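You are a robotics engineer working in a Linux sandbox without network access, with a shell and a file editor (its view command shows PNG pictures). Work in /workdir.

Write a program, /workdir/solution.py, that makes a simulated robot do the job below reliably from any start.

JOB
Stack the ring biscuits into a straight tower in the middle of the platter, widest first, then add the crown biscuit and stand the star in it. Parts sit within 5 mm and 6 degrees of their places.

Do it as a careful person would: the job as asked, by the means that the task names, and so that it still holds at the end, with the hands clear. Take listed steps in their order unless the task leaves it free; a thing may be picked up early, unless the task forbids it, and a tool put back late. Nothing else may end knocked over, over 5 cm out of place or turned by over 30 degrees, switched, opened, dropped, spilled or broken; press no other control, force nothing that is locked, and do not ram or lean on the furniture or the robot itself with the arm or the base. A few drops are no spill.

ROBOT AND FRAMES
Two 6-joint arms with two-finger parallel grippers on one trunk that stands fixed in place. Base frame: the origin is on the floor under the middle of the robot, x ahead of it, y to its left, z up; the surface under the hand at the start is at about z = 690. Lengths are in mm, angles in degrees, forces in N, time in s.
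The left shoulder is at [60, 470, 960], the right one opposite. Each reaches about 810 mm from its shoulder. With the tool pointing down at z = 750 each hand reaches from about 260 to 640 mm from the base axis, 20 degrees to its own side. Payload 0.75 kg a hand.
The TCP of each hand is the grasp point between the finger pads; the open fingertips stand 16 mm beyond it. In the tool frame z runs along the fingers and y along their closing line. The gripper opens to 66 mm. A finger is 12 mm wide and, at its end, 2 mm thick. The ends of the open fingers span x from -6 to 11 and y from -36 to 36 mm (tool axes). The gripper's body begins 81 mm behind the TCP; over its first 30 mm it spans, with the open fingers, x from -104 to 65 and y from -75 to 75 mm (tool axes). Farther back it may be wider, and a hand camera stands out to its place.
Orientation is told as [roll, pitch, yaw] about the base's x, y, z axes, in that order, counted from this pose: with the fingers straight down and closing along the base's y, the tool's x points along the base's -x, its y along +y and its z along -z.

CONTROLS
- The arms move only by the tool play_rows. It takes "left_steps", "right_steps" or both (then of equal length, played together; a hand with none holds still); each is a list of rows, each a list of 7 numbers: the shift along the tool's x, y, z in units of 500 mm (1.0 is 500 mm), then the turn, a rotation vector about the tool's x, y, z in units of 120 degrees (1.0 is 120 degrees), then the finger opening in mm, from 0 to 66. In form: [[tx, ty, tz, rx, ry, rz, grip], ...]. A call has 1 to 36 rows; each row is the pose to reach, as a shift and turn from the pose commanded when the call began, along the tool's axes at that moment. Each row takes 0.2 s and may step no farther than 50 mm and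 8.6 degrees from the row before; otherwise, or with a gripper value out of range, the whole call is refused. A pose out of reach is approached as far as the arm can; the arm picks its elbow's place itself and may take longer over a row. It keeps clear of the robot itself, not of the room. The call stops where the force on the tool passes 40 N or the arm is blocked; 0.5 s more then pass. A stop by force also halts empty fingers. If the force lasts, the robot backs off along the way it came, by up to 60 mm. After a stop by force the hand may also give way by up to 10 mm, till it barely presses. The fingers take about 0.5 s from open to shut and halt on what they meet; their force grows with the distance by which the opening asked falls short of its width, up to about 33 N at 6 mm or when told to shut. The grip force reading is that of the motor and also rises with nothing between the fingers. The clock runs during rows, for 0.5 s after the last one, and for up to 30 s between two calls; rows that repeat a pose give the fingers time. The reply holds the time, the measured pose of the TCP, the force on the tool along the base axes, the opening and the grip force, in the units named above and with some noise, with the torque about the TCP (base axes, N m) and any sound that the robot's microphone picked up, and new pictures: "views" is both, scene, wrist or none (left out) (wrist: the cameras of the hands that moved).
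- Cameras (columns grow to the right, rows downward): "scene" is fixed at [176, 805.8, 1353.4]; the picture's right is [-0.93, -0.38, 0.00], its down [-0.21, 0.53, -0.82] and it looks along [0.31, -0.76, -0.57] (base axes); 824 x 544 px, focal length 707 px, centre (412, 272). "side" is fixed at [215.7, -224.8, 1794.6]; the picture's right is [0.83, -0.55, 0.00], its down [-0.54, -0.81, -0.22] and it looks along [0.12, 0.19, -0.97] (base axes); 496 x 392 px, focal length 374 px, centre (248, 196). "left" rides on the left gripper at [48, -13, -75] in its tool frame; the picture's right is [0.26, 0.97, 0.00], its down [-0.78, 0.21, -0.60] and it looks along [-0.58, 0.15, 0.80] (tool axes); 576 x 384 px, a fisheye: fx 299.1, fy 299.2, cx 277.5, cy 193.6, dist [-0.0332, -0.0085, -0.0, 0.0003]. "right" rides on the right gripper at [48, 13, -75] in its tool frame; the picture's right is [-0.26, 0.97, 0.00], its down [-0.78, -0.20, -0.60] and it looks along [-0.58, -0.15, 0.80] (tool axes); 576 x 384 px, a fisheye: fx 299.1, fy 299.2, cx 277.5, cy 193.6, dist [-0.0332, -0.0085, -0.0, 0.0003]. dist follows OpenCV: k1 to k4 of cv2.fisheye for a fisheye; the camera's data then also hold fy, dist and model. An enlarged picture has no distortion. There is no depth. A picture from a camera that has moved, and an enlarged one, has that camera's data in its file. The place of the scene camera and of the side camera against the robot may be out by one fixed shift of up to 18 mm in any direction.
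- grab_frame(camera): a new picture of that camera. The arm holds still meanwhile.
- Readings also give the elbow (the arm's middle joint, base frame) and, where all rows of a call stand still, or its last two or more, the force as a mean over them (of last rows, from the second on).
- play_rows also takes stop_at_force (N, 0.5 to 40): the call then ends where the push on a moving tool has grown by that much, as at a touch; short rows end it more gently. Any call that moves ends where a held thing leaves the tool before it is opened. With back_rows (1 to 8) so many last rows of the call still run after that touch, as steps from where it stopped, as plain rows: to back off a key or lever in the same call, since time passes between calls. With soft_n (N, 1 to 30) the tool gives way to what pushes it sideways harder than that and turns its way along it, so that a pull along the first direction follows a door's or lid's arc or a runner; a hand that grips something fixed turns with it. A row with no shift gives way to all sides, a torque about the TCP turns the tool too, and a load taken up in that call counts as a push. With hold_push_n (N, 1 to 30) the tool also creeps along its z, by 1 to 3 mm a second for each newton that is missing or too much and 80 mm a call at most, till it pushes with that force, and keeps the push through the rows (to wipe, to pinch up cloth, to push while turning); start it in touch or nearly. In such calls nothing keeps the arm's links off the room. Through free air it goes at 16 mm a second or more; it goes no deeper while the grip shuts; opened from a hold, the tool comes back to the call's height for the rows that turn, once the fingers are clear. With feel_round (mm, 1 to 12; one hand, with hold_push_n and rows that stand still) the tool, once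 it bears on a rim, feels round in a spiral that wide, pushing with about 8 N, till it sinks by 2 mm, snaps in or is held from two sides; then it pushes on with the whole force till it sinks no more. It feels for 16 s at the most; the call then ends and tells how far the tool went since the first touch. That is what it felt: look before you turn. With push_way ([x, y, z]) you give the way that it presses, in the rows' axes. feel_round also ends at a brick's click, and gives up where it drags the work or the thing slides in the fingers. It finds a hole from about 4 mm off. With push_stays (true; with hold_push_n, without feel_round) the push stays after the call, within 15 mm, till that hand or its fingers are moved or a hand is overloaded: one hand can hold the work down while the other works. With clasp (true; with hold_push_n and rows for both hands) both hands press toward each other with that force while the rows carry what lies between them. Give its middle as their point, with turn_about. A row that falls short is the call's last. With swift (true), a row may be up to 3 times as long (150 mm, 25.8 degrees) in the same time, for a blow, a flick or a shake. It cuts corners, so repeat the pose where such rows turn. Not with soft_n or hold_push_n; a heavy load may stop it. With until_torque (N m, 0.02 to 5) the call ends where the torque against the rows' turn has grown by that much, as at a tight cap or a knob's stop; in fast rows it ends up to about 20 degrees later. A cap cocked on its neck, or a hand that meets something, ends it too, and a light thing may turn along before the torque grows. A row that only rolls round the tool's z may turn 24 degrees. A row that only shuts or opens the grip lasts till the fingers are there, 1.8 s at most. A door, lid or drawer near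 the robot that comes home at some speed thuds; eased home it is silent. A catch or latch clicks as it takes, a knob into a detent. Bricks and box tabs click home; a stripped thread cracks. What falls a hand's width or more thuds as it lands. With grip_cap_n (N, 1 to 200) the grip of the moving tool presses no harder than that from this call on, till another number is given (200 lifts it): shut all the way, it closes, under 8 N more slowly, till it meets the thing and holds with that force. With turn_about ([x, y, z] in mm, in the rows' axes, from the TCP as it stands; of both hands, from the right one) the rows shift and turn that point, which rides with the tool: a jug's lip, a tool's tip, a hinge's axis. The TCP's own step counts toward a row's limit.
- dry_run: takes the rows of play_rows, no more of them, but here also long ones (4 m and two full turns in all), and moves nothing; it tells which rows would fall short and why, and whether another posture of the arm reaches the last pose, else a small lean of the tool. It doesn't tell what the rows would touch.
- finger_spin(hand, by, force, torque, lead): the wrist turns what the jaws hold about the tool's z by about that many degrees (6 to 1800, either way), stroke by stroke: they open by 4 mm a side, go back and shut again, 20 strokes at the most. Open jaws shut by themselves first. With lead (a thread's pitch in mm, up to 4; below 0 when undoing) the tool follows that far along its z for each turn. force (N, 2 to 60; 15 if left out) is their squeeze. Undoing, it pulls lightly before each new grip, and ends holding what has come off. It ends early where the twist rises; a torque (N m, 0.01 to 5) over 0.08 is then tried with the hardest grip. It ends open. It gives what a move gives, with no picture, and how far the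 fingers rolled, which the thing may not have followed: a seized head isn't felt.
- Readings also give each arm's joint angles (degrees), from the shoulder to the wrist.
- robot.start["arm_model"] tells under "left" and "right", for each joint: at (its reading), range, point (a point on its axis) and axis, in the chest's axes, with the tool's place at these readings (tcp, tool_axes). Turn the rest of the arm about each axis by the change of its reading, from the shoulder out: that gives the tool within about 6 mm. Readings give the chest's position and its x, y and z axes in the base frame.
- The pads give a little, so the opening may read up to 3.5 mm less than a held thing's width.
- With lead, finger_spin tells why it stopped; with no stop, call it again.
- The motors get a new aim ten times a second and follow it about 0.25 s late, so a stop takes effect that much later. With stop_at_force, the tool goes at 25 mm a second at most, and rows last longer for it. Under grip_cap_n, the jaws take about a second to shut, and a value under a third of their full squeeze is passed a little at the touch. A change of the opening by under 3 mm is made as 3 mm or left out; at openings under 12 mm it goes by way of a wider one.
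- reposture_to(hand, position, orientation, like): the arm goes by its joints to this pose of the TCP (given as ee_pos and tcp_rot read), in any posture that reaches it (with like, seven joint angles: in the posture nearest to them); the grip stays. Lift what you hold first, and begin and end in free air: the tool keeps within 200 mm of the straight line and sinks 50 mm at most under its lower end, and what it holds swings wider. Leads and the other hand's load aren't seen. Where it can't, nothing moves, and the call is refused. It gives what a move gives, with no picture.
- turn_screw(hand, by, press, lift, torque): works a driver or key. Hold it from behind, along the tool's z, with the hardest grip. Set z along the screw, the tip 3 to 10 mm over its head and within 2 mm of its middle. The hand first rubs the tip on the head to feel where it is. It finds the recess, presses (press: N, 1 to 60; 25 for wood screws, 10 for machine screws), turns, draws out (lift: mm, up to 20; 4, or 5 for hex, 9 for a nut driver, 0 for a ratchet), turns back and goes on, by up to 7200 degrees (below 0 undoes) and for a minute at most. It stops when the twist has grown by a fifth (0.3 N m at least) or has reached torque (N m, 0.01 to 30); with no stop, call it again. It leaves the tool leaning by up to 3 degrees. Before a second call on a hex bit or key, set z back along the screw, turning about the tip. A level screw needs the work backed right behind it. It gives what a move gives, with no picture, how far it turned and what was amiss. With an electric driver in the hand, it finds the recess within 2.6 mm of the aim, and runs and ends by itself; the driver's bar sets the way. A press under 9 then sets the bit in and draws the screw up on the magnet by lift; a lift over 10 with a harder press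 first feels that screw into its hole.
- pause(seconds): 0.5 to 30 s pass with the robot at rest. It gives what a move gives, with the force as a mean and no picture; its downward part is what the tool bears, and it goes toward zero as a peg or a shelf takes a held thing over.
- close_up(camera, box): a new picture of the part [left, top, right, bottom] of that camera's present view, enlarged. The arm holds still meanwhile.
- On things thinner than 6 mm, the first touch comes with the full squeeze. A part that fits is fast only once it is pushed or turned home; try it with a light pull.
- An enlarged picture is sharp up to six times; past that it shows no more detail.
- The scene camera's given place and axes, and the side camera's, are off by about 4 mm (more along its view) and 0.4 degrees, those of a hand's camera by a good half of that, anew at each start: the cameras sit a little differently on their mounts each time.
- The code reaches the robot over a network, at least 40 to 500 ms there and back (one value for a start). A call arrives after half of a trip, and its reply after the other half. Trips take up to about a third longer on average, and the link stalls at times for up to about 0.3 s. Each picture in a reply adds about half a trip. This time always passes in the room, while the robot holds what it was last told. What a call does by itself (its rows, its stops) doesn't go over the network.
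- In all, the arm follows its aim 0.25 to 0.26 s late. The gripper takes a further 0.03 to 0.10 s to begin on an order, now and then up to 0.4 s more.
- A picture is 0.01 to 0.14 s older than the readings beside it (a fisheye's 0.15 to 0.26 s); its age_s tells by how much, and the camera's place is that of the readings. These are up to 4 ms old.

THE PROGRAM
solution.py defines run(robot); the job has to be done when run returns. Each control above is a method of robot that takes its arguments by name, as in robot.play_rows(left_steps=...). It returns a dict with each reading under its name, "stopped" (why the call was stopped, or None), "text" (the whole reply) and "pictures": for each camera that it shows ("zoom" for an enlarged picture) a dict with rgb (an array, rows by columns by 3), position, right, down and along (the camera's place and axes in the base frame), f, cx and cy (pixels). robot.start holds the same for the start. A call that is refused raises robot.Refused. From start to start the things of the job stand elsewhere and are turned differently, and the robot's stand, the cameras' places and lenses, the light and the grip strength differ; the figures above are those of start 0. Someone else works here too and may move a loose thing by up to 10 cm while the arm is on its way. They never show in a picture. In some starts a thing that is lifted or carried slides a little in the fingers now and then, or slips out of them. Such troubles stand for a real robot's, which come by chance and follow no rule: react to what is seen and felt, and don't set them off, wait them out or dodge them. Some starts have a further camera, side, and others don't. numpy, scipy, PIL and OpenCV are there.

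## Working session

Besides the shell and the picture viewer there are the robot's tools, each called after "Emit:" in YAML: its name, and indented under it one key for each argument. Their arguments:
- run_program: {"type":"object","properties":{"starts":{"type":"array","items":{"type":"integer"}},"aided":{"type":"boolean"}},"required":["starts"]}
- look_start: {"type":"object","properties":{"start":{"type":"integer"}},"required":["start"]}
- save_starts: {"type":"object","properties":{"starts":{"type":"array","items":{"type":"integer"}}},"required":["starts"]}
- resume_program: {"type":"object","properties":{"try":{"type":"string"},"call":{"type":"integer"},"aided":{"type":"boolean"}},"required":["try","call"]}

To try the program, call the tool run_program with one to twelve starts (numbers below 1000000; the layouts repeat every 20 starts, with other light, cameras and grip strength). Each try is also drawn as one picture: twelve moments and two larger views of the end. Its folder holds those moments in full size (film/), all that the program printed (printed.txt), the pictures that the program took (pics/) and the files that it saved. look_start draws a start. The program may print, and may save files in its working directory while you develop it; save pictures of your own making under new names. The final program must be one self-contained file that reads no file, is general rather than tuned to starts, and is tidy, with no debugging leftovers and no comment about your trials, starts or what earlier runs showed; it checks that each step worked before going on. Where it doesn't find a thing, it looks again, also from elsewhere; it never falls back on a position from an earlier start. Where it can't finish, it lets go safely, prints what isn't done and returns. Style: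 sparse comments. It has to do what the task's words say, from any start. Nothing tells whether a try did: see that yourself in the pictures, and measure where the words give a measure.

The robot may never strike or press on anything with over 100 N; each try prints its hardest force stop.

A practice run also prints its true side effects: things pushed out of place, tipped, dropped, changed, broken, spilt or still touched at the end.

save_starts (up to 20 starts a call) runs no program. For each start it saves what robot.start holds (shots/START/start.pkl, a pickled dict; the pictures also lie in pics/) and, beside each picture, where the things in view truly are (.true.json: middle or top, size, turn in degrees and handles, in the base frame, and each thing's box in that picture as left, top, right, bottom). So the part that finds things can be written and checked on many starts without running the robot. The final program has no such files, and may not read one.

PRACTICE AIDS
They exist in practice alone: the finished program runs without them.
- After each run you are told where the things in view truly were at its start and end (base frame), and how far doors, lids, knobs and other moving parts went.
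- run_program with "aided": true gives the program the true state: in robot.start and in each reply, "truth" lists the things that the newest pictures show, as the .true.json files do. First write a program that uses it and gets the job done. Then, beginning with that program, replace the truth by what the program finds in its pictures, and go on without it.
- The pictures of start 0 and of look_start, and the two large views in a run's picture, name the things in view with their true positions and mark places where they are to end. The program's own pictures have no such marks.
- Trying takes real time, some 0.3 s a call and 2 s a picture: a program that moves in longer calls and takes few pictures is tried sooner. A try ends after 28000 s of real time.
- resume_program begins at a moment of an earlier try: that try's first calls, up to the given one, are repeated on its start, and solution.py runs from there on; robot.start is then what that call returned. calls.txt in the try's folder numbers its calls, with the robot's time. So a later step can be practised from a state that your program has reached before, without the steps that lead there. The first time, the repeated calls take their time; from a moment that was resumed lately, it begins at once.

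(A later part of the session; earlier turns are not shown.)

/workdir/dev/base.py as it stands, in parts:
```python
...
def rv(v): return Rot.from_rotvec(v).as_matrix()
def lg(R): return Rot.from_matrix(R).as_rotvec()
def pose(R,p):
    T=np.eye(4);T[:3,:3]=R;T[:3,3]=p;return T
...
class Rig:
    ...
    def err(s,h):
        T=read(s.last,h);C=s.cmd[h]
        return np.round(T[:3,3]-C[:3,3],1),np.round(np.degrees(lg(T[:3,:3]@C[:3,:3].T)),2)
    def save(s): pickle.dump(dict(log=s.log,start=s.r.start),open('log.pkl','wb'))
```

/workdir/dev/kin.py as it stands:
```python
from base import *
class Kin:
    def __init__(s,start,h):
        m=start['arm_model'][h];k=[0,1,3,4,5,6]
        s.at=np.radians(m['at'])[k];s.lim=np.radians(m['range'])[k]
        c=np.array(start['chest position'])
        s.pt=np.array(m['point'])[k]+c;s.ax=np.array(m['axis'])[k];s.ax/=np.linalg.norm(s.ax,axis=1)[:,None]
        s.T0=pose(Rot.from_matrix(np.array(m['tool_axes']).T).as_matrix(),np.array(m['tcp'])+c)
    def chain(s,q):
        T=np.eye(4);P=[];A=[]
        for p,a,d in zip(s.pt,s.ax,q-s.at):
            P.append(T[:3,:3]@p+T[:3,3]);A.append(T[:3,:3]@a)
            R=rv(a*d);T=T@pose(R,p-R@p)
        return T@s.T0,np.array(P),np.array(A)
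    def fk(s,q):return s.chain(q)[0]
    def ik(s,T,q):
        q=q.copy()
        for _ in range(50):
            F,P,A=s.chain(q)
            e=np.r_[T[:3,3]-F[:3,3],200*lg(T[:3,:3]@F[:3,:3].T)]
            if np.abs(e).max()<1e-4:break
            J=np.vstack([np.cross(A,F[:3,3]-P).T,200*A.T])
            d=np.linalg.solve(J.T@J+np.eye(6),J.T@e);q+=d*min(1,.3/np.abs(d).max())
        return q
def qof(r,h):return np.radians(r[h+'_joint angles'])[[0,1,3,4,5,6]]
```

Emit:
run_program:
  starts: [0,12]
  aided: true

```text
start 0: the program ran to its end; ended at 510 s after 190 calls; force stops 0; side effects: none; picture: runs/004_start0/film.png
truly, at the start (base frame, mm): ring biscuit middle [559.0, 180.0, 708.0], turned -90.0 degrees; ring biscuit middle [414.0, -210.0, 708.0], turned -50.0 degrees; ring biscuit middle [574.0, -200.0, 708.0], turned -10.0 degrees; ring biscuit middle [424.0, 325.0, 708.0], turned 30.0 degrees; ring biscuit middle [569.0, -345.0, 708.0], turned 70.0 degrees; ring biscuit middle [599.0, 357.0, 708.0], turned 105.0 degrees; ring biscuit middle [409.0, 185.0, 708.0], turned 150.0 degrees; ring biscuit middle [354.0, -45.0, 708.0], turned -170.0 degrees; ring biscuit middle [359.0, 70.0, 708.0], turned -130.0 degrees; ring biscuit middle [349.0, -320.0, 708.0], turned -90.0 degrees; ring biscuit middle [324.0, 260.0, 708.0], turned -50.0 degrees; crown biscuit middle [324.0, -135.0, 711.0], turned -90.0 degrees; sugar star middle [429.0, -380.0, 737.0], turned -90.0 degrees; long blue board middle [459.0, -10.0, 712.0], turned -90.0 degrees; cake platter middle [509.0, -10.0, 708.0], turned -90.0 degrees; tower leaflet middle [769.0, -37.0, 823.0], turned -90.0 degrees
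truly, at the end (base frame, mm): ring biscuit middle [559.0, 180.0, 708.0], turned -90.0 degrees; ring biscuit middle [414.0, -210.0, 708.0], turned -50.0 degrees; ring biscuit middle [574.0, -200.0, 708.0], turned -10.0 degrees; ring biscuit middle [424.0, 325.0, 708.0], turned 30.0 degrees; ring biscuit middle [569.0, -345.0, 708.0], turned 70.0 degrees; ring biscuit middle [599.0, 357.0, 708.0], turned 105.0 degrees; ring biscuit middle [409.0, 185.0, 708.0], turned 150.0 degrees; ring biscuit middle [354.0, -45.0, 708.0], turned -170.0 degrees; ring biscuit middle [359.0, 70.0, 708.0], turned -130.0 degrees; ring biscuit middle [349.0, -320.0, 708.0], turned -90.0 degrees; ring biscuit middle [324.0, 260.0, 708.0], turned -50.0 degrees; crown biscuit middle [324.0, -135.0, 711.0], turned -90.0 degrees; sugar star middle [429.0, -380.0, 737.0], turned -90.0 degrees; long blue board middle [459.0, -10.0, 712.0], turned -90.0 degrees; cake platter middle [509.0, -10.0, 708.0], turned -90.0 degrees; tower leaflet middle [769.0, -37.0, 823.0], turned -90.0 degrees

start 12: the program ran to its end; ended at 393 s after 190 calls; force stops 0; side effects: none; picture: runs/004_start12/film.png
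truly, at the start (base frame, mm): ring biscuit middle [609.0, 280.0, 708.0], turned -90.0 degrees; ring biscuit middle [464.0, -110.0, 708.0], turned -50.0 degrees; ring biscuit middle [624.0, -100.0, 708.0], turned -10.0 degrees; ring biscuit middle [474.0, 425.0, 708.0], turned 30.0 degrees; ring biscuit middle [619.0, -245.0, 708.0], turned 70.0 degrees; ring biscuit middle [648.0, 499.0, 708.0], turned 112.0 degrees; ring biscuit middle [459.0, 285.0, 708.0], turned 150.0 degrees; ring biscuit middle [404.0, 55.0, 708.0], turned -170.0 degrees; ring biscuit middle [409.0, 170.0, 708.0], turned -130.0 degrees; ring biscuit middle [399.0, -220.0, 708.0], turned -90.0 degrees; ring biscuit middle [374.0, 360.0, 708.0], turned -50.0 degrees; crown biscuit middle [374.0, -35.0, 711.0], turned -90.0 degrees; sugar star middle [479.0, -280.0, 737.0], turned -90.0 degrees; long blue board middle [509.0, 90.0, 712.0], turned -90.0 degrees; cake platter middle [559.0, 90.0, 708.0], turned -90.0 degrees
truly, at the end (base frame, mm): ring biscuit middle [609.0, 280.0, 708.0], turned -90.0 degrees; ring biscuit middle [464.0, -110.0, 708.0], turned -50.0 degrees; ring biscuit middle [624.0, -100.0, 708.0], turned -10.0 degrees; ring biscuit middle [474.0, 425.0, 708.0], turned 30.0 degrees; ring biscuit middle [619.0, -245.0, 708.0], turned 70.0 degrees; ring biscuit middle [648.0, 499.0, 708.0], turned 112.0 degrees; ring biscuit middle [459.0, 285.0, 708.0], turned 150.0 degrees; ring biscuit middle [404.0, 55.0, 708.0], turned -170.0 degrees; ring biscuit middle [409.0, 170.0, 708.0], turned -130.0 degrees; ring biscuit middle [399.0, -220.0, 708.0], turned -90.0 degrees; ring biscuit middle [374.0, 360.0, 708.0], turned -50.0 degrees; crown biscuit middle [374.0, -35.0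, 711.0], turned -90.0 degrees; sugar star middle [479.0, -280.0, 737.0], turned -90.0 degrees; long blue board middle [509.0, 90.0, 712.0], turned -90.0 degrees; cake platter middle [559.0, 90.0, 708.0], turned -90.0 degrees; tower leaflet middle [821.0, 75.0, 823.0], turned -90.0 degrees
```

```bash
cd /workdir; ls runs/004_start0 | head; cat runs/004_start0/printed.txt | head; python3 -c "
import pickle,cv2,numpy as np
L=pickle.load(open('runs/004_start0/log.pkl','rb'))['log']
g=lambda t,c:[e for e in L if e['tag']==t][0]['r']['pictures'][c]['rgb'][:,:,::-1]
a=np.hstack([g('z66','zoom'),g('z16','zoom'),g('z0','zoom')])
b=np.hstack([g('f66','right'),g('f0','right'),g('other','left')])
cv2.imwrite('dev/a.png',np.vstack([a,b]))
print([e for e in L if e['tag']=='z0'][0]['r']['pictures']['zoom'].keys())
for t in ('f66','f40','f16','f0'): print([e for e in L if e['tag']==t][0]['r']['right_opening'])
"
```

```text
calls.txt
film
film.png
log.pkl
pics
printed.txt
solution.py
dict_keys(['position', 'right', 'down', 'along', 'f', 'cx', 'cy', 'age_s', 'rgb'])
66.0
40.1
16.1
0.0
```

View /workdir/dev/a.png

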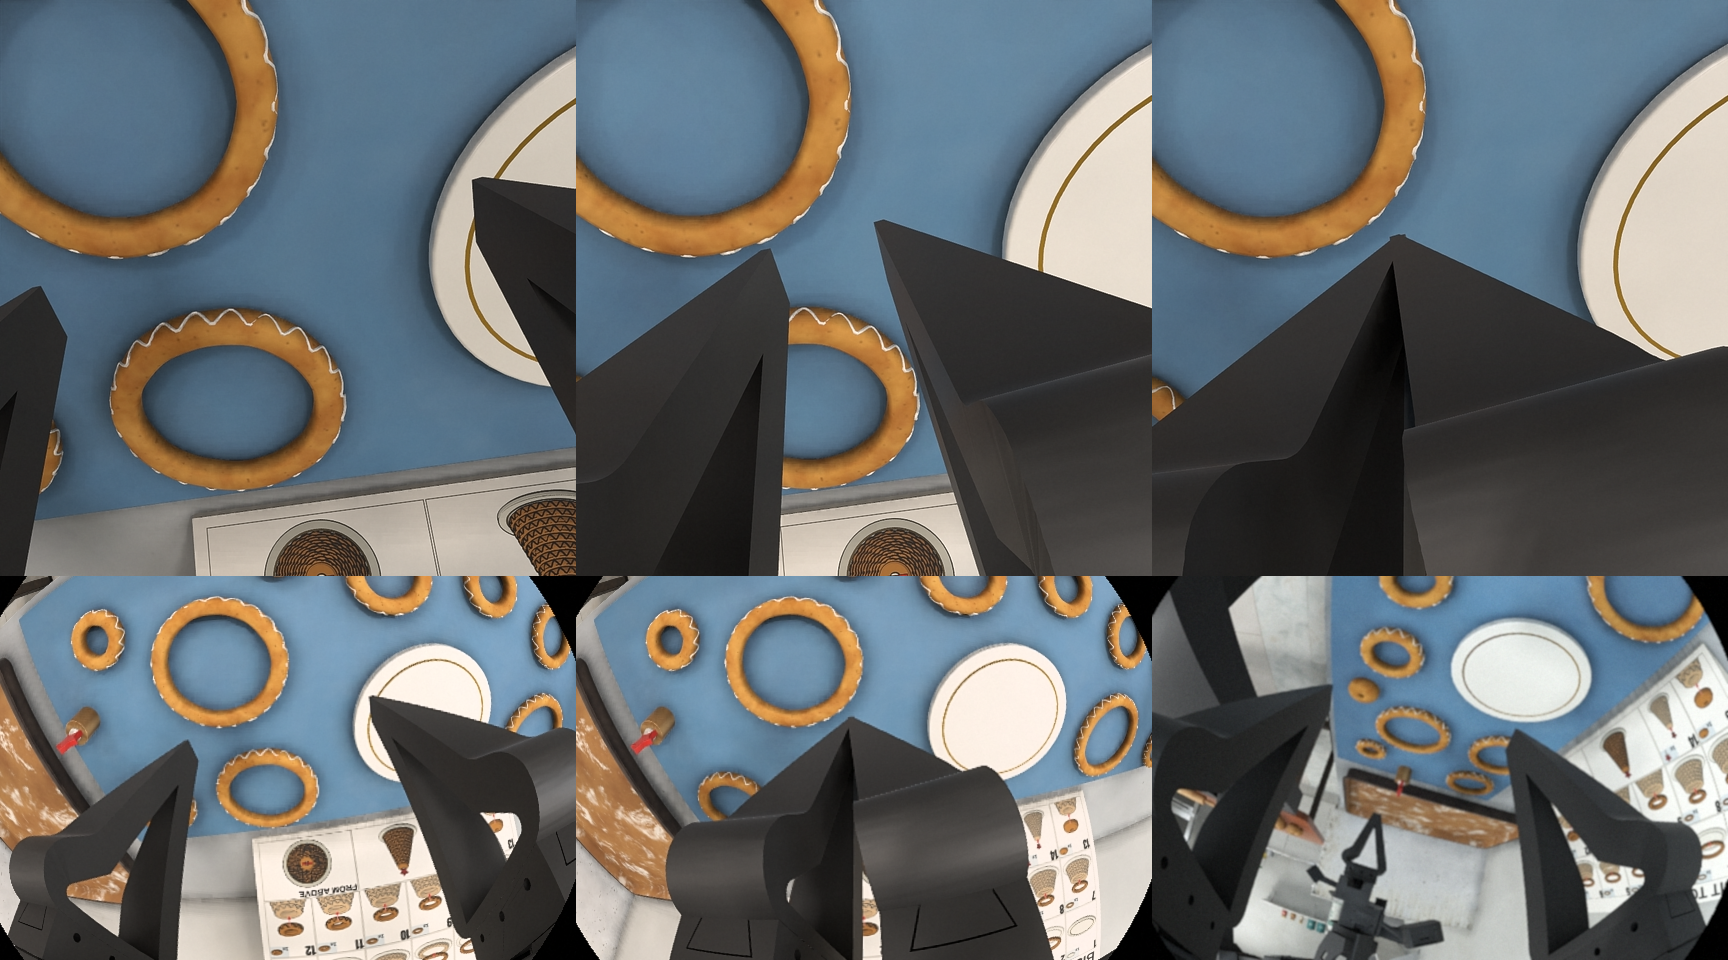

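```bash
cd /workdir/dev; cat > col.py <<'EOF'
import pickle,cv2,numpy as np
rows=[]
for g in range(2):
  ims=[];sc=[]
  for i in range(g*10,g*10+10):
    s=pickle.load(open(f'../shots/{i}/start.pkl','rb'))
    for c in('left','right'):
        im=s['pictures'][c]['rgb'];f=cv2.GaussianBlur(im.astype(np.float32),(0,0),1)
        o=(f[...,0]-f[...,2])/(f[...,0]+f[...,2]+20)
        L=f.sum(2)/3
        top=np.zeros(o.shape,bool);top[:170,100:480]=1
        blue=top&(o<-.12);ring=top&(o>.3);dark=np.zeros(o.shape,bool);dark[300:,40:160]=1;dark&=L<70
        wh=(L>np.percentile(L,97))
        print(i,c[0],'blue',np.median(f[blue],0).astype(int),'%.2f'%np.median(o[blue]),'ring',np.median(f[ring],0).astype(int),'%.2f'%np.median(o[ring]),'finger',np.median(f[dark],0).astype(int),'white',np.median(f[wh],0).astype(int), s['pictures'][c]['f'])
        ims.append(cv2.resize(im[:,:,::-1],(384,256),interpolation=cv2.INTER_AREA))
  cv2.imwrite(f'w{g}.png',np.vstack([np.hstack(ims[j:j+4]) for j in range(0,20,4)]))
EOF
python3 col.py | awk 'NR%3==1'
```

```text
0 l blue [ 94 133 165] -0.25 ring [180 135  74] 0.39 finger [42 44 44] white [225 228 229] 299.1
1 r blue [ 95 131 157] -0.23 ring [186 134  69] 0.43 finger [32 32 31] white [236 232 223] 299.1
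3 l blue [125 171 202] -0.22 ring [230 172  92] 0.40 finger [57 58 55] white [254 254 254] 299.1
4 r blue [113 157 196] -0.25 ring [214 159  89] 0.39 finger [47 47 47] white [254 254 254] 299.1
6 l blue [ 86 123 156] -0.26 ring [169 124  68] 0.40 finger [43 46 47] white [245 251 249] 299.1
7 r blue [ 90 127 160] -0.26 ring [182 134  75] 0.39 finger [40 41 42] white [243 244 240] 299.1
9 l blue [ 91 128 154] -0.24 ring [181 134  69] 0.42 finger [54 57 57] white [240 249 249] 299.1
10 r blue [126 165 197] -0.21 ring [236 168  91] 0.41 finger [45 44 42] white [254 254 254] 299.1
12 l blue [108 156 184] -0.24 ring [210 159  82] 0.41 finger [62 66 64] white [254 254 254] 299.1
13 r blue [ 89 131 171] -0.30 ring [177 136  76] 0.37 finger [39 43 46] white [231 242 248] 299.1
15 l blue [ 83 116 141] -0.24 ring [161 117  61] 0.42 finger [36 37 36] white [226 223 212] 299.1
16 r blue [ 87 128 160] -0.27 ring [171 130  68] 0.39 finger [41 45 45] white [230 243 239] 299.1
18 l blue [100 136 161] -0.22 ring [193 137  69] 0.44 finger [47 47 44] white [254 254 253] 299.1
19 r blue [101 140 173] -0.24 ring [195 142  78] 0.40 finger [37 38 37] white [241 240 237] 299.1
```

View /workdir/dev/w1.png

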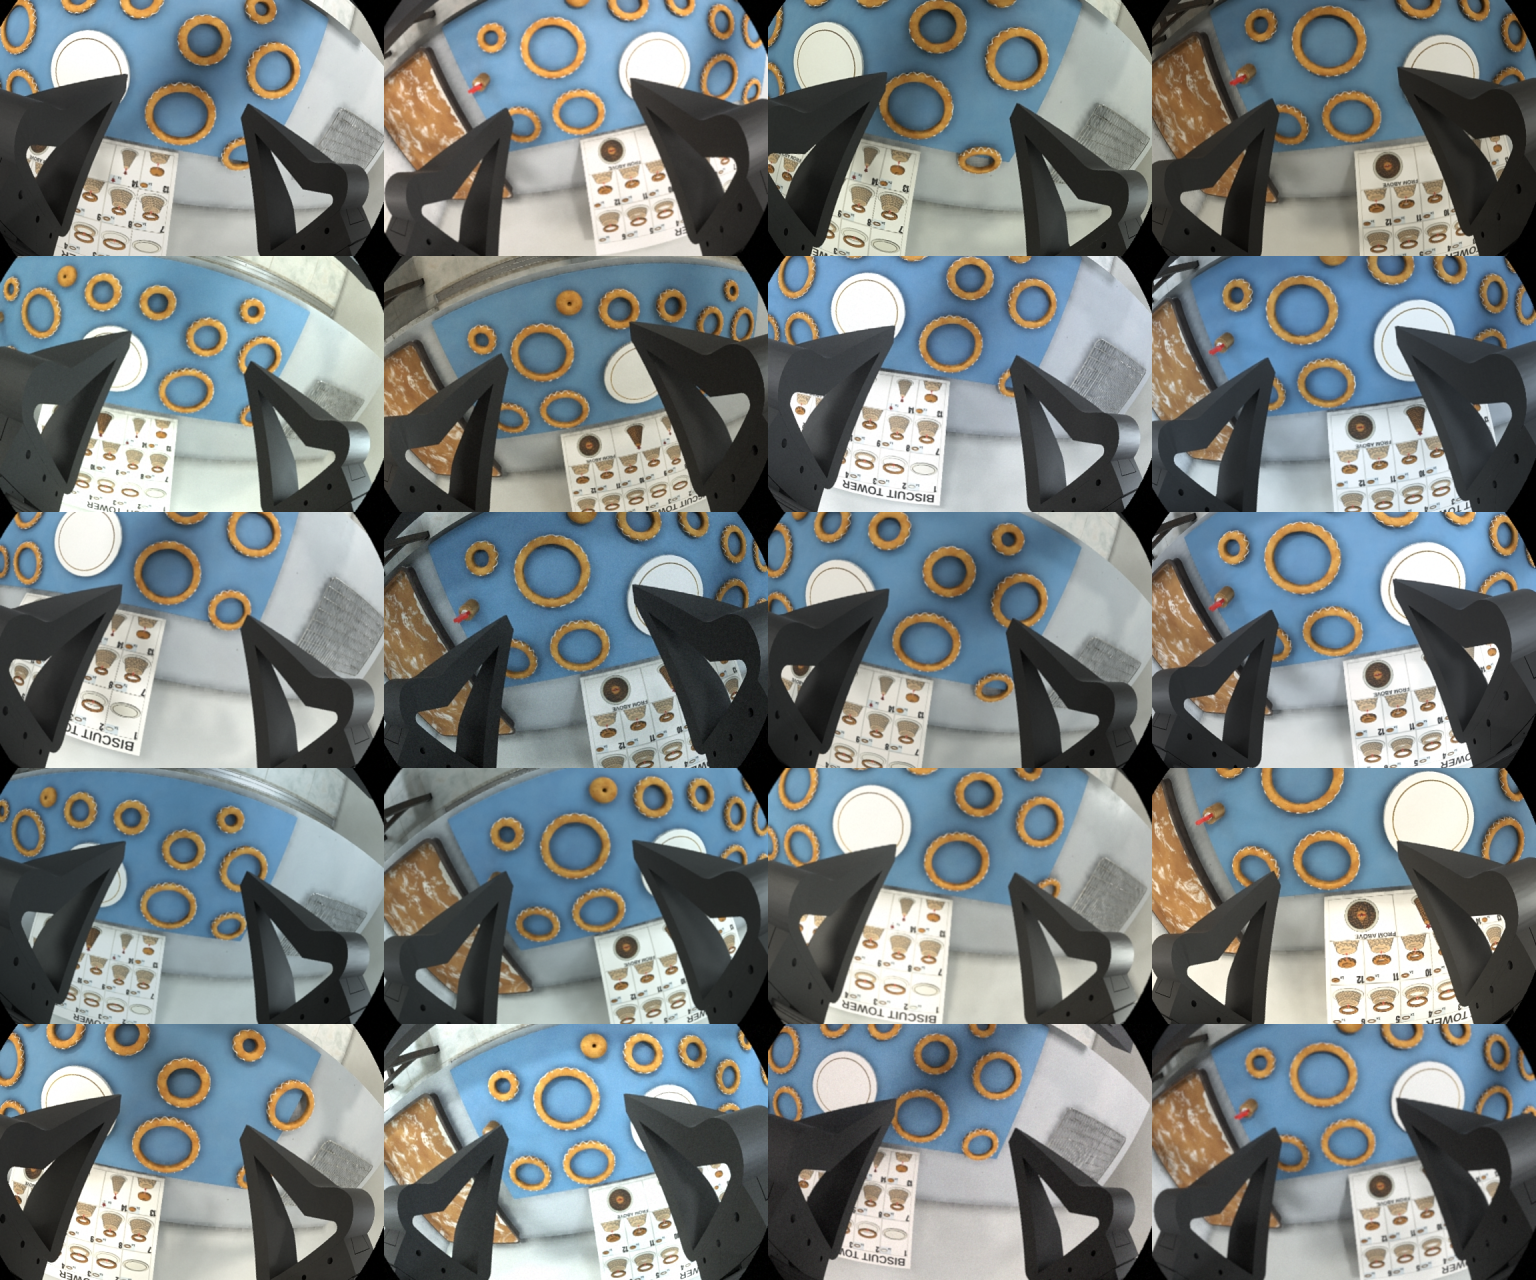

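```bash
cd /workdir/dev; cat > vis0.py <<'EOF'
from kin import *
from scipy.ndimage import map_coordinates
def warm(c): return (c[...,0]-c[...,2])/(c[...,0]+c[...,2]+20)
class View:
    def __init__(s,pic):
        s.pic=pic
        s.T=pose(Rot.from_matrix(np.c_[pic['right'],pic['down'],pic['along']]).as_matrix(),pic['position'])
        s.f=np.array([pic['f'],pic.get('fy',pic['f'])]);s.c=np.array([pic['cx'],pic['cy']])-.5;s.k=pic.get('dist')
        s.img=cv2.GaussianBlur(pic['rgb'].astype(np.float32),(0,0),.7)
        s.edges()
    def bend(s,t): return t*(1+np.polyval([*s.k[::-1],0],t*t))
    def rays(s,uv):
        m=(uv-s.c)/s.f;r=np.linalg.norm(m,axis=1)+1e-9
        if s.k is None:t=np.arctan(r)
        else:
            t=r.copy()
            for _ in range(8):t+=r-s.bend(t)
        return np.c_[m*(np.sin(t)/r)[:,None],np.cos(t)]
    def project(s,P,T=None):
        T=s.T if T is None else T
        X=(np.atleast_2d(P)-T[:3,3])@T[:3,:3];r=np.hypot(X[:,0],X[:,1])+1e-9;t=np.minimum(np.arctan2(r,X[:,2]),1.5)
        return s.c+s.f*X[:,:2]*((np.tan(t) if s.k is None else s.bend(t))/r)[:,None]
    def trace(s,mask):
        m=mask.astype(np.uint8);cs=[c[:,0] for c in cv2.findContours(m,cv2.RETR_LIST,cv2.CHAIN_APPROX_NONE)[0] if len(c)>20]
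        if not cs:return np.zeros((0,2)),np.zeros((0,3)),np.zeros((0,3))
        p=np.vstack(cs)[::2];H,W=m.shape
        p=p[(p.min(1)>5)&(p[:,0]<W-6)&(p[:,1]<H-6)]
        b=cv2.GaussianBlur(m.astype(np.float32),(0,0),1.6)
        n=-np.c_[cv2.Sobel(b,-1,1,0)[p[:,1],p[:,0]],cv2.Sobel(b,-1,0,1)[p[:,1],p[:,0]]];n/=np.linalg.norm(n,axis=1)[:,None]+1e-9
        t=np.arange(-3,4.6,.5,dtype=np.float32);q=(p[:,None]+n[:,None]*t[:,None]).astype(np.float32)
        C=cv2.remap(s.img,q[...,0],q[...,1],cv2.INTER_LINEAR)
        ci,co=C[:,:3].mean(1),C[:,-3:].mean(1)
        w=(warm(C)-warm((ci+co)/2)[:,None])*np.sign(warm(ci)-warm(co))[:,None]
        j=np.clip(np.argmax(w<0,1),1,len(t)-1);i=np.arange(len(p));a,b=w[i,j-1],w[i,j]
        ok=(a>=0)&(b<0)&((np.diff(w<0,axis=1)).sum(1)==1)
        uv=p+n*(t[j-1]+.5*a/(a-b+1e-9))[:,None]
        return uv[ok],ci[ok],co[ok]
    def edges(s):
        I=s.img;o=warm(I)
        blue=o<-.12;s.level=np.median(I[blue].mean(1)) if blue.sum()>500 else 125.
        s.dough=(o>.2)&(I[...,1]-I[...,2]>.25*(I[...,0]-I[...,2]))
        uv,ci,co=s.trace(s.dough)
        ob=warm(co)<-.12;ow=(warm(co)<.14)&(co.mean(1)>.8*s.level)
        ok=(warm(ci)>.28)&(ob|ow)
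        s.uv=uv[ok];s.onblue=ob[ok];s.d=s.rays(s.uv)
        uv,ci,co=s.trace(blue)
        ok=(warm(ci)<-.16)&(np.abs(warm(co))<.1)&(co.mean(1)>.8*s.level)
        s.uvw=uv[ok];s.dw=s.rays(s.uvw)
PH=np.linspace(0,2*np.pi,24,endpoint=False)
def gap(o,d,core):
    """o, d in the part's frame. core rows: radius, height, rounding. returns gap, nearest core point, direction, depth"""
    a,h,r=core.T
    oc=o-np.c_[0*h,0*h,h]
    s0=d@oc.T
    bx=oc[:,0]-s0*d[:,:1];by=oc[:,1]-s0*d[:,1:2]
    dx,dy=d[:,:1],d[:,1:2]
    c1,s1=-2*a*bx,-2*a*by;c2=-a*a*(dx*dx-dy*dy)/2;s2=-a*a*dx*dy
    F=c1[...,None]*np.cos(PH)+s1[...,None]*np.sin(PH)+c2[...,None]*np.cos(2*PH)+s2[...,None]*np.sin(2*PH)
    ph=PH[F.argmin(2)]
    for _ in range(3):
        c,s,C,S=np.cos(ph),np.sin(ph),np.cos(2*ph),np.sin(2*ph)
        g=-c1*s+s1*c-2*c2*S+2*s2*C;H=-c1*c-s1*s-4*c2*C-4*s2*S
        ph=ph-np.clip(g/np.maximum(H,1e-6),-.15,.15)
    P=np.stack([a*np.cos(ph),a*np.sin(ph),h+0*ph],2)
    t=np.maximum(((P-o)*d[:,None]).sum(2),15)
    U=o+t[...,None]*d[:,None]-P;D=np.linalg.norm(U,axis=2)+1e-9
    k=(D-r).argmin(1);i=np.arange(len(d))
    return (D-r)[i,k],P[i,k],U[i,k]/D[i,k,None],t[i,k]
EOF
cat > cal1.py <<'EOF'
from vis0 import *
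import json,glob,sys
from scipy.optimize import least_squares
from scipy.sparse import lil_matrix
np.set_printoptions(precision=2,suppress=True,linewidth=200)
def truth(i):
    T={}
    for f in glob.glob(f'../shots/{i}/pics/*.true.json'):
        for t in json.load(open(f))['things']:T[(t['name'],tuple(t['centre']))]=t
    return list(T.values())
def ringcore(Rm,w=8,r=5.5,H=6.5): return np.array([[Rm+a*(w-r),b*(H-r),r] for a in(-1,1) for b in(-1,1)])
def plat(R=85,r=3): return np.array([[R-r,6-r,r],[R-r,r-6,r]])
def evalall(v,T,objs,gate=40):
    N=len(v.d)+len(v.dw);D=np.vstack([v.d,v.dw])@T[:3,:3].T;white=np.arange(N)>=len(v.d)
    G=np.full(N,1e3);U=np.zeros((N,3));Tt=np.ones(N)*100;K=np.full(N,-1);PP=np.zeros((N,3))
    for k,(c,core,isw) in enumerate(objs):
        o=T[:3,3]-c;t=-D@o;m=np.where((white==isw)&(t>0)&(o@o-t*t<(core[:,0].max()+gate)**2))[0]
        if not len(m):continue
        g,P,u,t=gap(o,D[m],core);b=g<G[m];j=m[b];G[j]=g[b];U[j]=u[b];Tt[j]=t[b];K[j]=k;PP[j]=P[b]
    return G/Tt*v.f[0],U,Tt,K,D,PP
def fitcam(v,T,objs,sc=(20,12,8,5,3,2,1.5,1,1,1)):
    T=T.copy()
    for s in sc:
      for _ in range(2):
        e,U,t,K,D,_=evalall(v,T,objs);w=1/(1+(e/s)**2)**2*(K>=0)
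        J=np.c_[U,np.cross(D*t[:,None],U)]*(v.f[0]/t)[:,None]
        x=-np.linalg.solve(J.T@(J*w[:,None])+np.diag([.01]*3+[100]*3)*s*s,J.T@(w*e))
        T[:3,3]+=x[:3];T[:3,:3]=rv(x[3:])@T[:3,:3]
    e,U,t,K,D,P=evalall(v,T,objs)
    return T,e,K,t,P,np.linalg.inv(J.T@(J*w[:,None])+1e-6*np.eye(6))
def objects(i,dR=0,**kw):
    O=[]
    for t in sorted(truth(i),key=lambda t:-t['size'][0]):
        if t['name']=='ring biscuit' and t['foot_top_z'][0]==702:O.append((np.array([*t['centre'][:2],708.5]),ringcore(t['size'][0]/2-10+dR,**kw),False))
    for t in truth(i):
        if 'platter' in t['name']:O.append((np.array([*t['centre'][:2],708.]),plat(),True))
    return O
if __name__=='__main__':
  out=[]
  for run,i in(('004_start0',0),('004_start12',12)):
    L=pickle.load(open(f'../runs/{run}/log.pkl','rb'));O=objects(i)
    for n,e in enumerate(L['log']):
        if e['tag'] not in 'AB' or not e['tag']:continue
        v=View(e['r']['pictures'][e['h']]);T,err,K,t,P,C=fitcam(v,v.T,O)
        good=np.abs(err)<1.5
        if e['tag']=='A' and n%3==0:print(i,e['h'],len(err),good.sum(),'%.2f'%np.sqrt(np.mean(err[good]**2)),T[:3,3]-v.T[:3,3],np.degrees(lg(T[:3,:3]@v.T[:3,:3].T)))
        v.img=None
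        out.append(dict(i=i,n=n,h=e['h'],v=v,T=T,err=err,K=K,t=t,P=P,C=C,e=e))
  pickle.dump(out,open('cal1.pkl','wb'))
EOF
time python3 cal1.py; cat > show1.py <<'EOF'
from cal1 import *
out=pickle.load(open('cal1.pkl','rb'));ims=[]
for o in out[3::31][:6]:
    v=o['v'];im=v.pic['rgb'][:,:,::-1].copy()
    for p,e in zip(np.vstack([v.uv,v.uvw]),o['err']):
        im[int(round(p[1])),int(round(p[0]))]=(0,255,0) if abs(e)<1.5 else (0,0,255)
    ims.append(im)
cv2.imwrite('a.png',np.vstack([np.hstack(ims[:3]),np.hstack(ims[3:])]))
EOF
python3 show1.py
```

```text
0 left 1144 607 0.49 [ 6.82 11.07  2.1 ] [-0.69  3.23  1.18]
0 left 904 289 0.76 [12.29 -2.68  3.2 ] [2.51 4.39 4.03]
0 left 1322 757 0.55 [5.53 9.3  2.44] [0.13 2.55 1.86]
0 left 1025 646 0.57 [ 2.39 10.93 -1.33] [-0.23  2.48  2.24]
0 left 1281 510 0.61 [4.56 9.97 0.91] [-0.06  2.5   2.38]
0 left 1198 528 0.62 [2.25 7.49 1.31] [-0.1   2.38  2.4 ]
0 left 1222 694 0.56 [ 4.63  7.55 -1.03] [-1.62  2.87  1.41]
0 left 976 486 0.70 [6.86 4.35 2.05] [0.02 3.57 2.43]
0 right 1040 568 0.59 [-14.37   4.6   -6.66] [ 0.06 -3.38  3.83]
0 right 1065 468 0.52 [-9.62 -0.76 -4.67] [-1.07 -4.44  2.35]
0 right 969 452 0.47 [-8.31 -1.93 -5.86] [-1.52 -3.78  2.81]
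0 right 1043 514 0.60 [-1.41  0.65 -2.78] [-0.6  -0.96  3.61]
0 right 1094 668 0.64 [-10.85   2.14  -3.51] [ 0.33 -2.79  2.62]
0 right 958 424 0.57 [-13.66   2.44  -8.8 ] [-0.72 -4.15  3.4 ]
0 right 1283 711 0.53 [-5.97 -2.61 -5.22] [-1.14 -3.88  3.04]
12 left 760 340 0.58 [-2.68  0.29 -1.21] [ 0.37  0.8  -0.75]
12 left 726 367 0.69 [ 2.02 -9.7   0.14] [2.01 1.38 0.13]
12 left 672 377 0.71 [ 1.88 -4.72  2.19] [ 0.84  2.05 -0.62]
12 left 721 270 0.30 [-2.43  1.81 -2.36] [ 0.82  0.42 -1.12]
12 left 1276 681 0.60 [-4.44  0.24 -1.68] [ 0.75  0.09 -0.53]
12 left 855 378 0.40 [-6.62  0.3  -1.91] [ 0.86 -0.67 -0.21]
12 left 915 423 0.50 [-2.31 -0.3  -1.74] [ 0.82  0.51 -0.46]
12 left 887 412 0.68 [ 1.89 -6.01  0.58] [1.49 1.32 0.64]
12 right 934 364 0.57 [ 4.19 -3.41  2.04] [ 3.38 -0.07  2.84]
12 right 949 415 0.53 [-4.07  1.83 -2.88] [ 2.82 -2.07  1.98]
12 right 945 349 0.55 [ 0.06  5.03 -1.25] [ 0.44 -1.76  3.38]
12 right 1183 425 0.67 [ -3.58   8.01 -11.8 ] [ 1.53 -3.38  2.31]
12 right 898 408 0.65 [ 4.96 -0.14 -1.15] [ 3.02 -0.2   2.18]
12 right 884 404 0.64 [ 4.6  -3.36 -3.19] [ 3.02 -2.3   2.3 ]
12 right 1114 620 0.53 [-3.91  3.67 -1.31] [ 2.84 -2.36  1.48]
real	0m13.538s
user	0m12.317s
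sys	0m1.140s
```

View /workdir/dev/a.png

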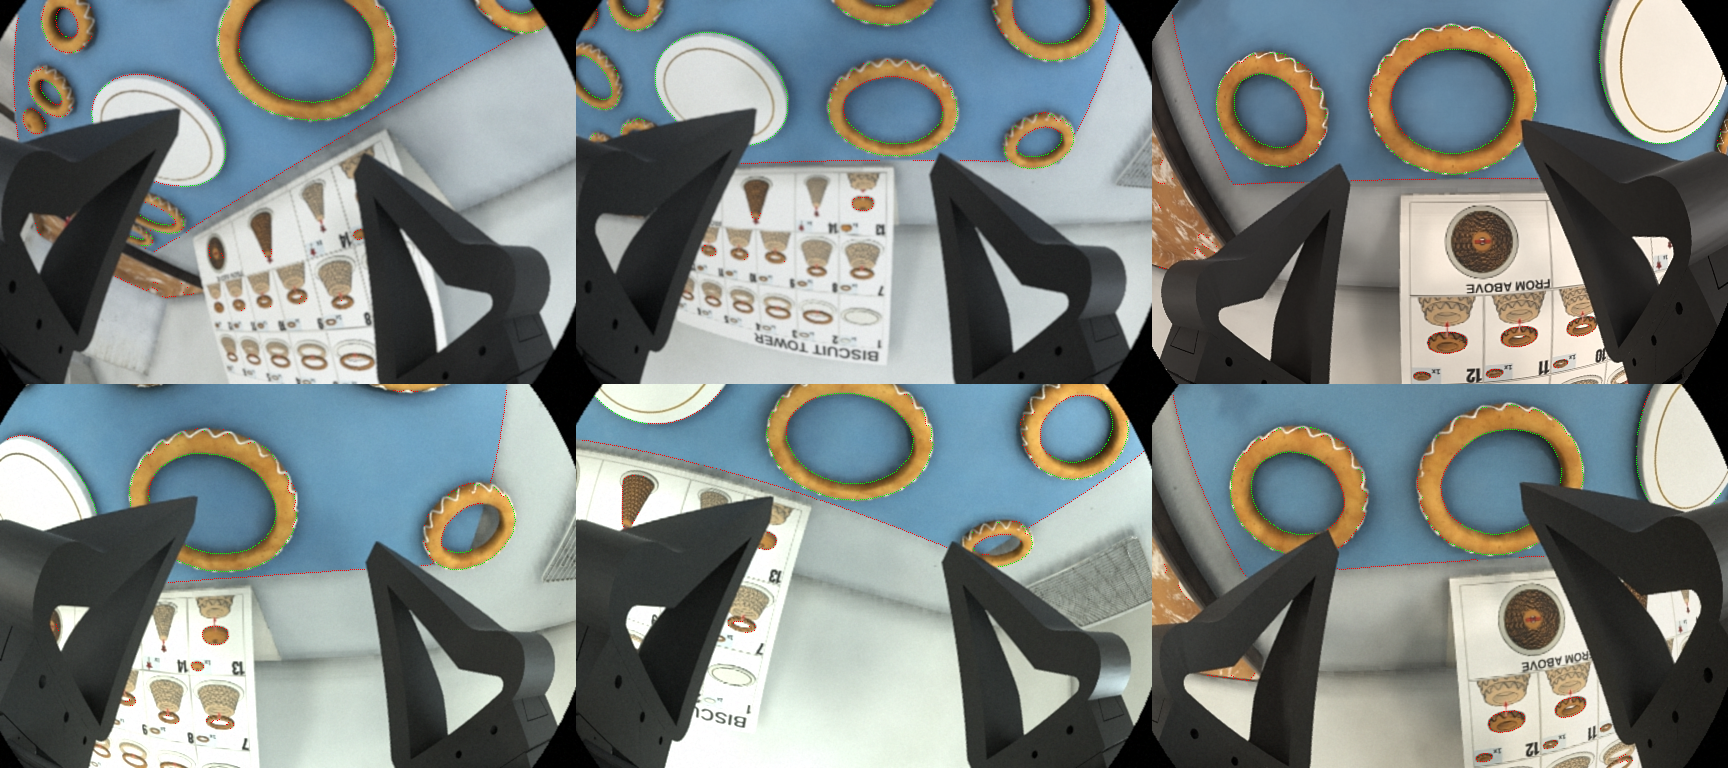

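```bash
cd /workdir/dev; cat > cal2.py <<'EOF'
from cal1 import *
out=pickle.load(open('cal1.pkl','rb'))
out=[o for o in out if o['e']['tag']=='A' and (np.abs(o['err'])<1.5).sum()>330]
base={i:objects(i) for i in(0,12)}
names=['ri%d'%k for k in range(11)]+['ro%d'%k for k in range(11)]+['rit','rib','rot','rob','H','pR','pr','bias','du','dv']
x=np.array([*(58-4*np.arange(11)-8),*(58-4*np.arange(11)+8),5.5,5.5,5.5,5.5,6.5,85,3,0,0,0.])
def mk(x,i):
    O=[];rit,rib,rot,rob,H,pR,pr=x[22:29]
    for k in range(11):
        O.append((base[i][k][0],np.array([[x[k]+rit,H-rit,rit],[x[k]+rib,rib-6.5,rib],[x[11+k]-rot,H-rot,rot],[x[11+k]-rob,rob-6.5,rob]]),False))
    return O+[(base[i][11][0],plat(pR,pr),True)]
def res(o,x):
    v=o['v'];d0,dw0=v.d,v.dw;v.d=v.rays(v.uv+x[30:32]);v.dw=v.rays(v.uvw+x[30:32])
    r=evalall(v,o['T'],mk(x,o['i']));v.d,v.dw=d0,dw0
    return (r[0]-x[29]*(r[3]<11),)+r[1:]
for it in range(7):
    A=np.diag([.1]*22+[1]*8+[1]*2).astype(float);b=np.zeros(len(x));S=[];tot=[]
    for o in out:
        e,U,t,K,D,_=res(o,x);s=1.5 if it<3 else 1.0;w=1/(1+(e/s)**2)**2*(K>=0)
        Jc=np.c_[U,np.cross(D*t[:,None],U)]*(299/t)[:,None];Js=np.zeros((len(e),len(x)))
        for j in range(len(x)):
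            if j in(0,11):
                y=x.copy();y[j:j+11]+=.02;d=(res(o,y)[0]-e)/.02
                for k in range(11):Js[K==k,j+k]=d[K==k]
            elif j>=22:
                y=x.copy();y[j]+=.02;Js[:,j]=(res(o,y)[0]-e)/.02
        Js=np.clip(Js,-10,10)
        Hc=np.linalg.inv(Jc.T@(Jc*w[:,None])+1e-3*np.eye(6));B=Jc.T@(Js*w[:,None]);gc=Jc.T@(w*e)
        A+=Js.T@(Js*w[:,None])-B.T@Hc@B;b+=Js.T@(w*e)-B.T@Hc@gc;S.append((Hc,B,gc));tot.append(e[np.abs(e)<2])
    dx=-np.linalg.solve(A,b);x+=dx
    for o,(Hc,B,gc) in zip(out,S):
        c=-Hc@(gc+B@dx);o['T'][:3,3]+=c[:3];o['T'][:3,:3]=rv(c[3:])@o['T'][:3,:3]
    tot=np.concatenate(tot);print(len(tot),tot.std(),np.median(np.abs(tot)))
print('inner',x[:11]);print('outer',x[11:22]);print(dict(zip(names[22:],np.round(x[22:],2))))
np.save('shape.npy',x)
EOF
time python3 cal2.py
```

```text
45862 0.7638940826800699 0.3784942318120938
53283 0.6945007315113626 0.3489416672799962
54987 0.5933994547397469 0.296819370747234
55732 0.5719303240790172 0.2842030547089187
56009 0.5626908511924591 0.27587914047279805
56266 0.5590158999757716 0.2728028415432149
56496 0.5522057090649442 0.2715300048793273
inner [52.4  48.3  44.33 40.38 36.32 32.36 28.37 24.32 20.34 16.19 12.41]
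outer [66.61 62.7  58.83 54.72 50.84 46.47 42.73 38.61 34.54 30.1  26.85]
{'rit': np.float64(2.78), 'rib': np.float64(1.83), 'rot': np.float64(2.37), 'rob': np.float64(1.67), 'H': np.float64(4.71), 'pR': np.float64(84.64), 'pr': np.float64(2.5), 'bias': np.float64(-0.12), 'du': np.float64(-0.92), 'dv': np.float64(-0.62)}
real	0m23.960s
user	0m44.381s
sys	0m0.155s
```

```bash
cd /workdir/dev; python3 -c "import matplotlib" ; cat > cal3.py <<'EOF'
from cal1 import *
out=pickle.load(open('cal1.pkl','rb'))
out=[o for o in out if (np.abs(o['err'])<1.5).sum()>330]
x=np.load('shape.npy');base={i:objects(i) for i in(0,12)}
def mk(i):
    return [(base[i][k][0],ringcore(59.5-4*k,7.15,2.3,6.0),False) for k in range(11)]+[(base[i][11][0],plat(84.7,2.5),True)]
A=[]
for o in out:
    v=o['v'];v.c=v.c+.5;v.d=v.rays(v.uv);v.dw=v.rays(v.uvw)
    O=mk(o['i']);T,e,K,t,P,C=fitcam(v,o['T'],O,sc=(3,2,1.5,1));e,U,t,K,D,P=evalall(v,T,O)
    m=(K>=0)&(K<11)&(np.abs(e)<6)&(t<220)
    rad=P[:,:2]/(np.linalg.norm(P[:,:2],axis=1)[:,None]+1e-9);ur=(U[:,:2]*rad).sum(1)
    al=np.arctan2(U[:,2],ur);sup=(7.15-2.3)*np.abs(np.cos(al))+3.7*np.abs(np.sin(al))+2.3+e*t/299
    ob=np.r_[v.onblue,np.zeros(len(v.dw),bool)]
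    A.append(np.c_[np.degrees(al),sup,e*t/299,K,ob][m])
A=np.vstack(A)
for a in range(-180,180,10):
    m=(A[:,0]>=a)&(A[:,0]<a+10)&(A[:,4]>0)
    if m.sum()>20:print(a+5,m.sum(),np.percentile(A[m,1],[20,50,80]),'%.2f'%np.median(A[m,2]))
EOF
python3 cal3.py
```

```text
-175 863 [7.22 7.53 7.84] 0.05
-165 1069 [7.55 7.82 8.16] -0.10
-155 1308 [7.75 8.01 8.27] -0.24
-145 894 [7.85 8.16 8.39] -0.22
-135 387 [7.84 8.02 8.26] -0.32
-65 22 [8.47 8.6  8.74] 0.71
-55 54 [8.53 8.68 8.85] 0.64
-45 138 [7.42 8.43 8.85] 0.09
-35 314 [7.66 8.59 8.9 ] 0.20
-25 480 [7.96 8.75 9.2 ] 0.50
-15 520 [7.61 8.03 8.75] 0.08
-5 838 [7.41 7.81 8.27] 0.39
5 1222 [7.36 7.73 8.15] 0.32
15 1468 [7.49 7.91 8.29] -0.04
25 1805 [7.83 8.17 8.47] -0.09
35 1745 [7.97 8.29 8.56] -0.09
45 540 [7.91 8.15 8.37] -0.18
55 149 [7.78 7.96 8.21] -0.24
115 65 [7.43 7.56 7.79] -0.20
125 76 [7.16 7.86 8.12] -0.30
135 270 [7.89 8.17 8.36] -0.18
145 861 [7.86 8.12 8.37] -0.27
155 1824 [7.71 7.97 8.23] -0.28
165 1495 [7.49 7.77 8.06] -0.14
175 976 [7.2  7.49 7.77] 0.01Traceback (most recent call last):
  File "<string>", line 1, in <module>
    import matplotlib
ModuleNotFoundError: No module named 'matplotlib'
```

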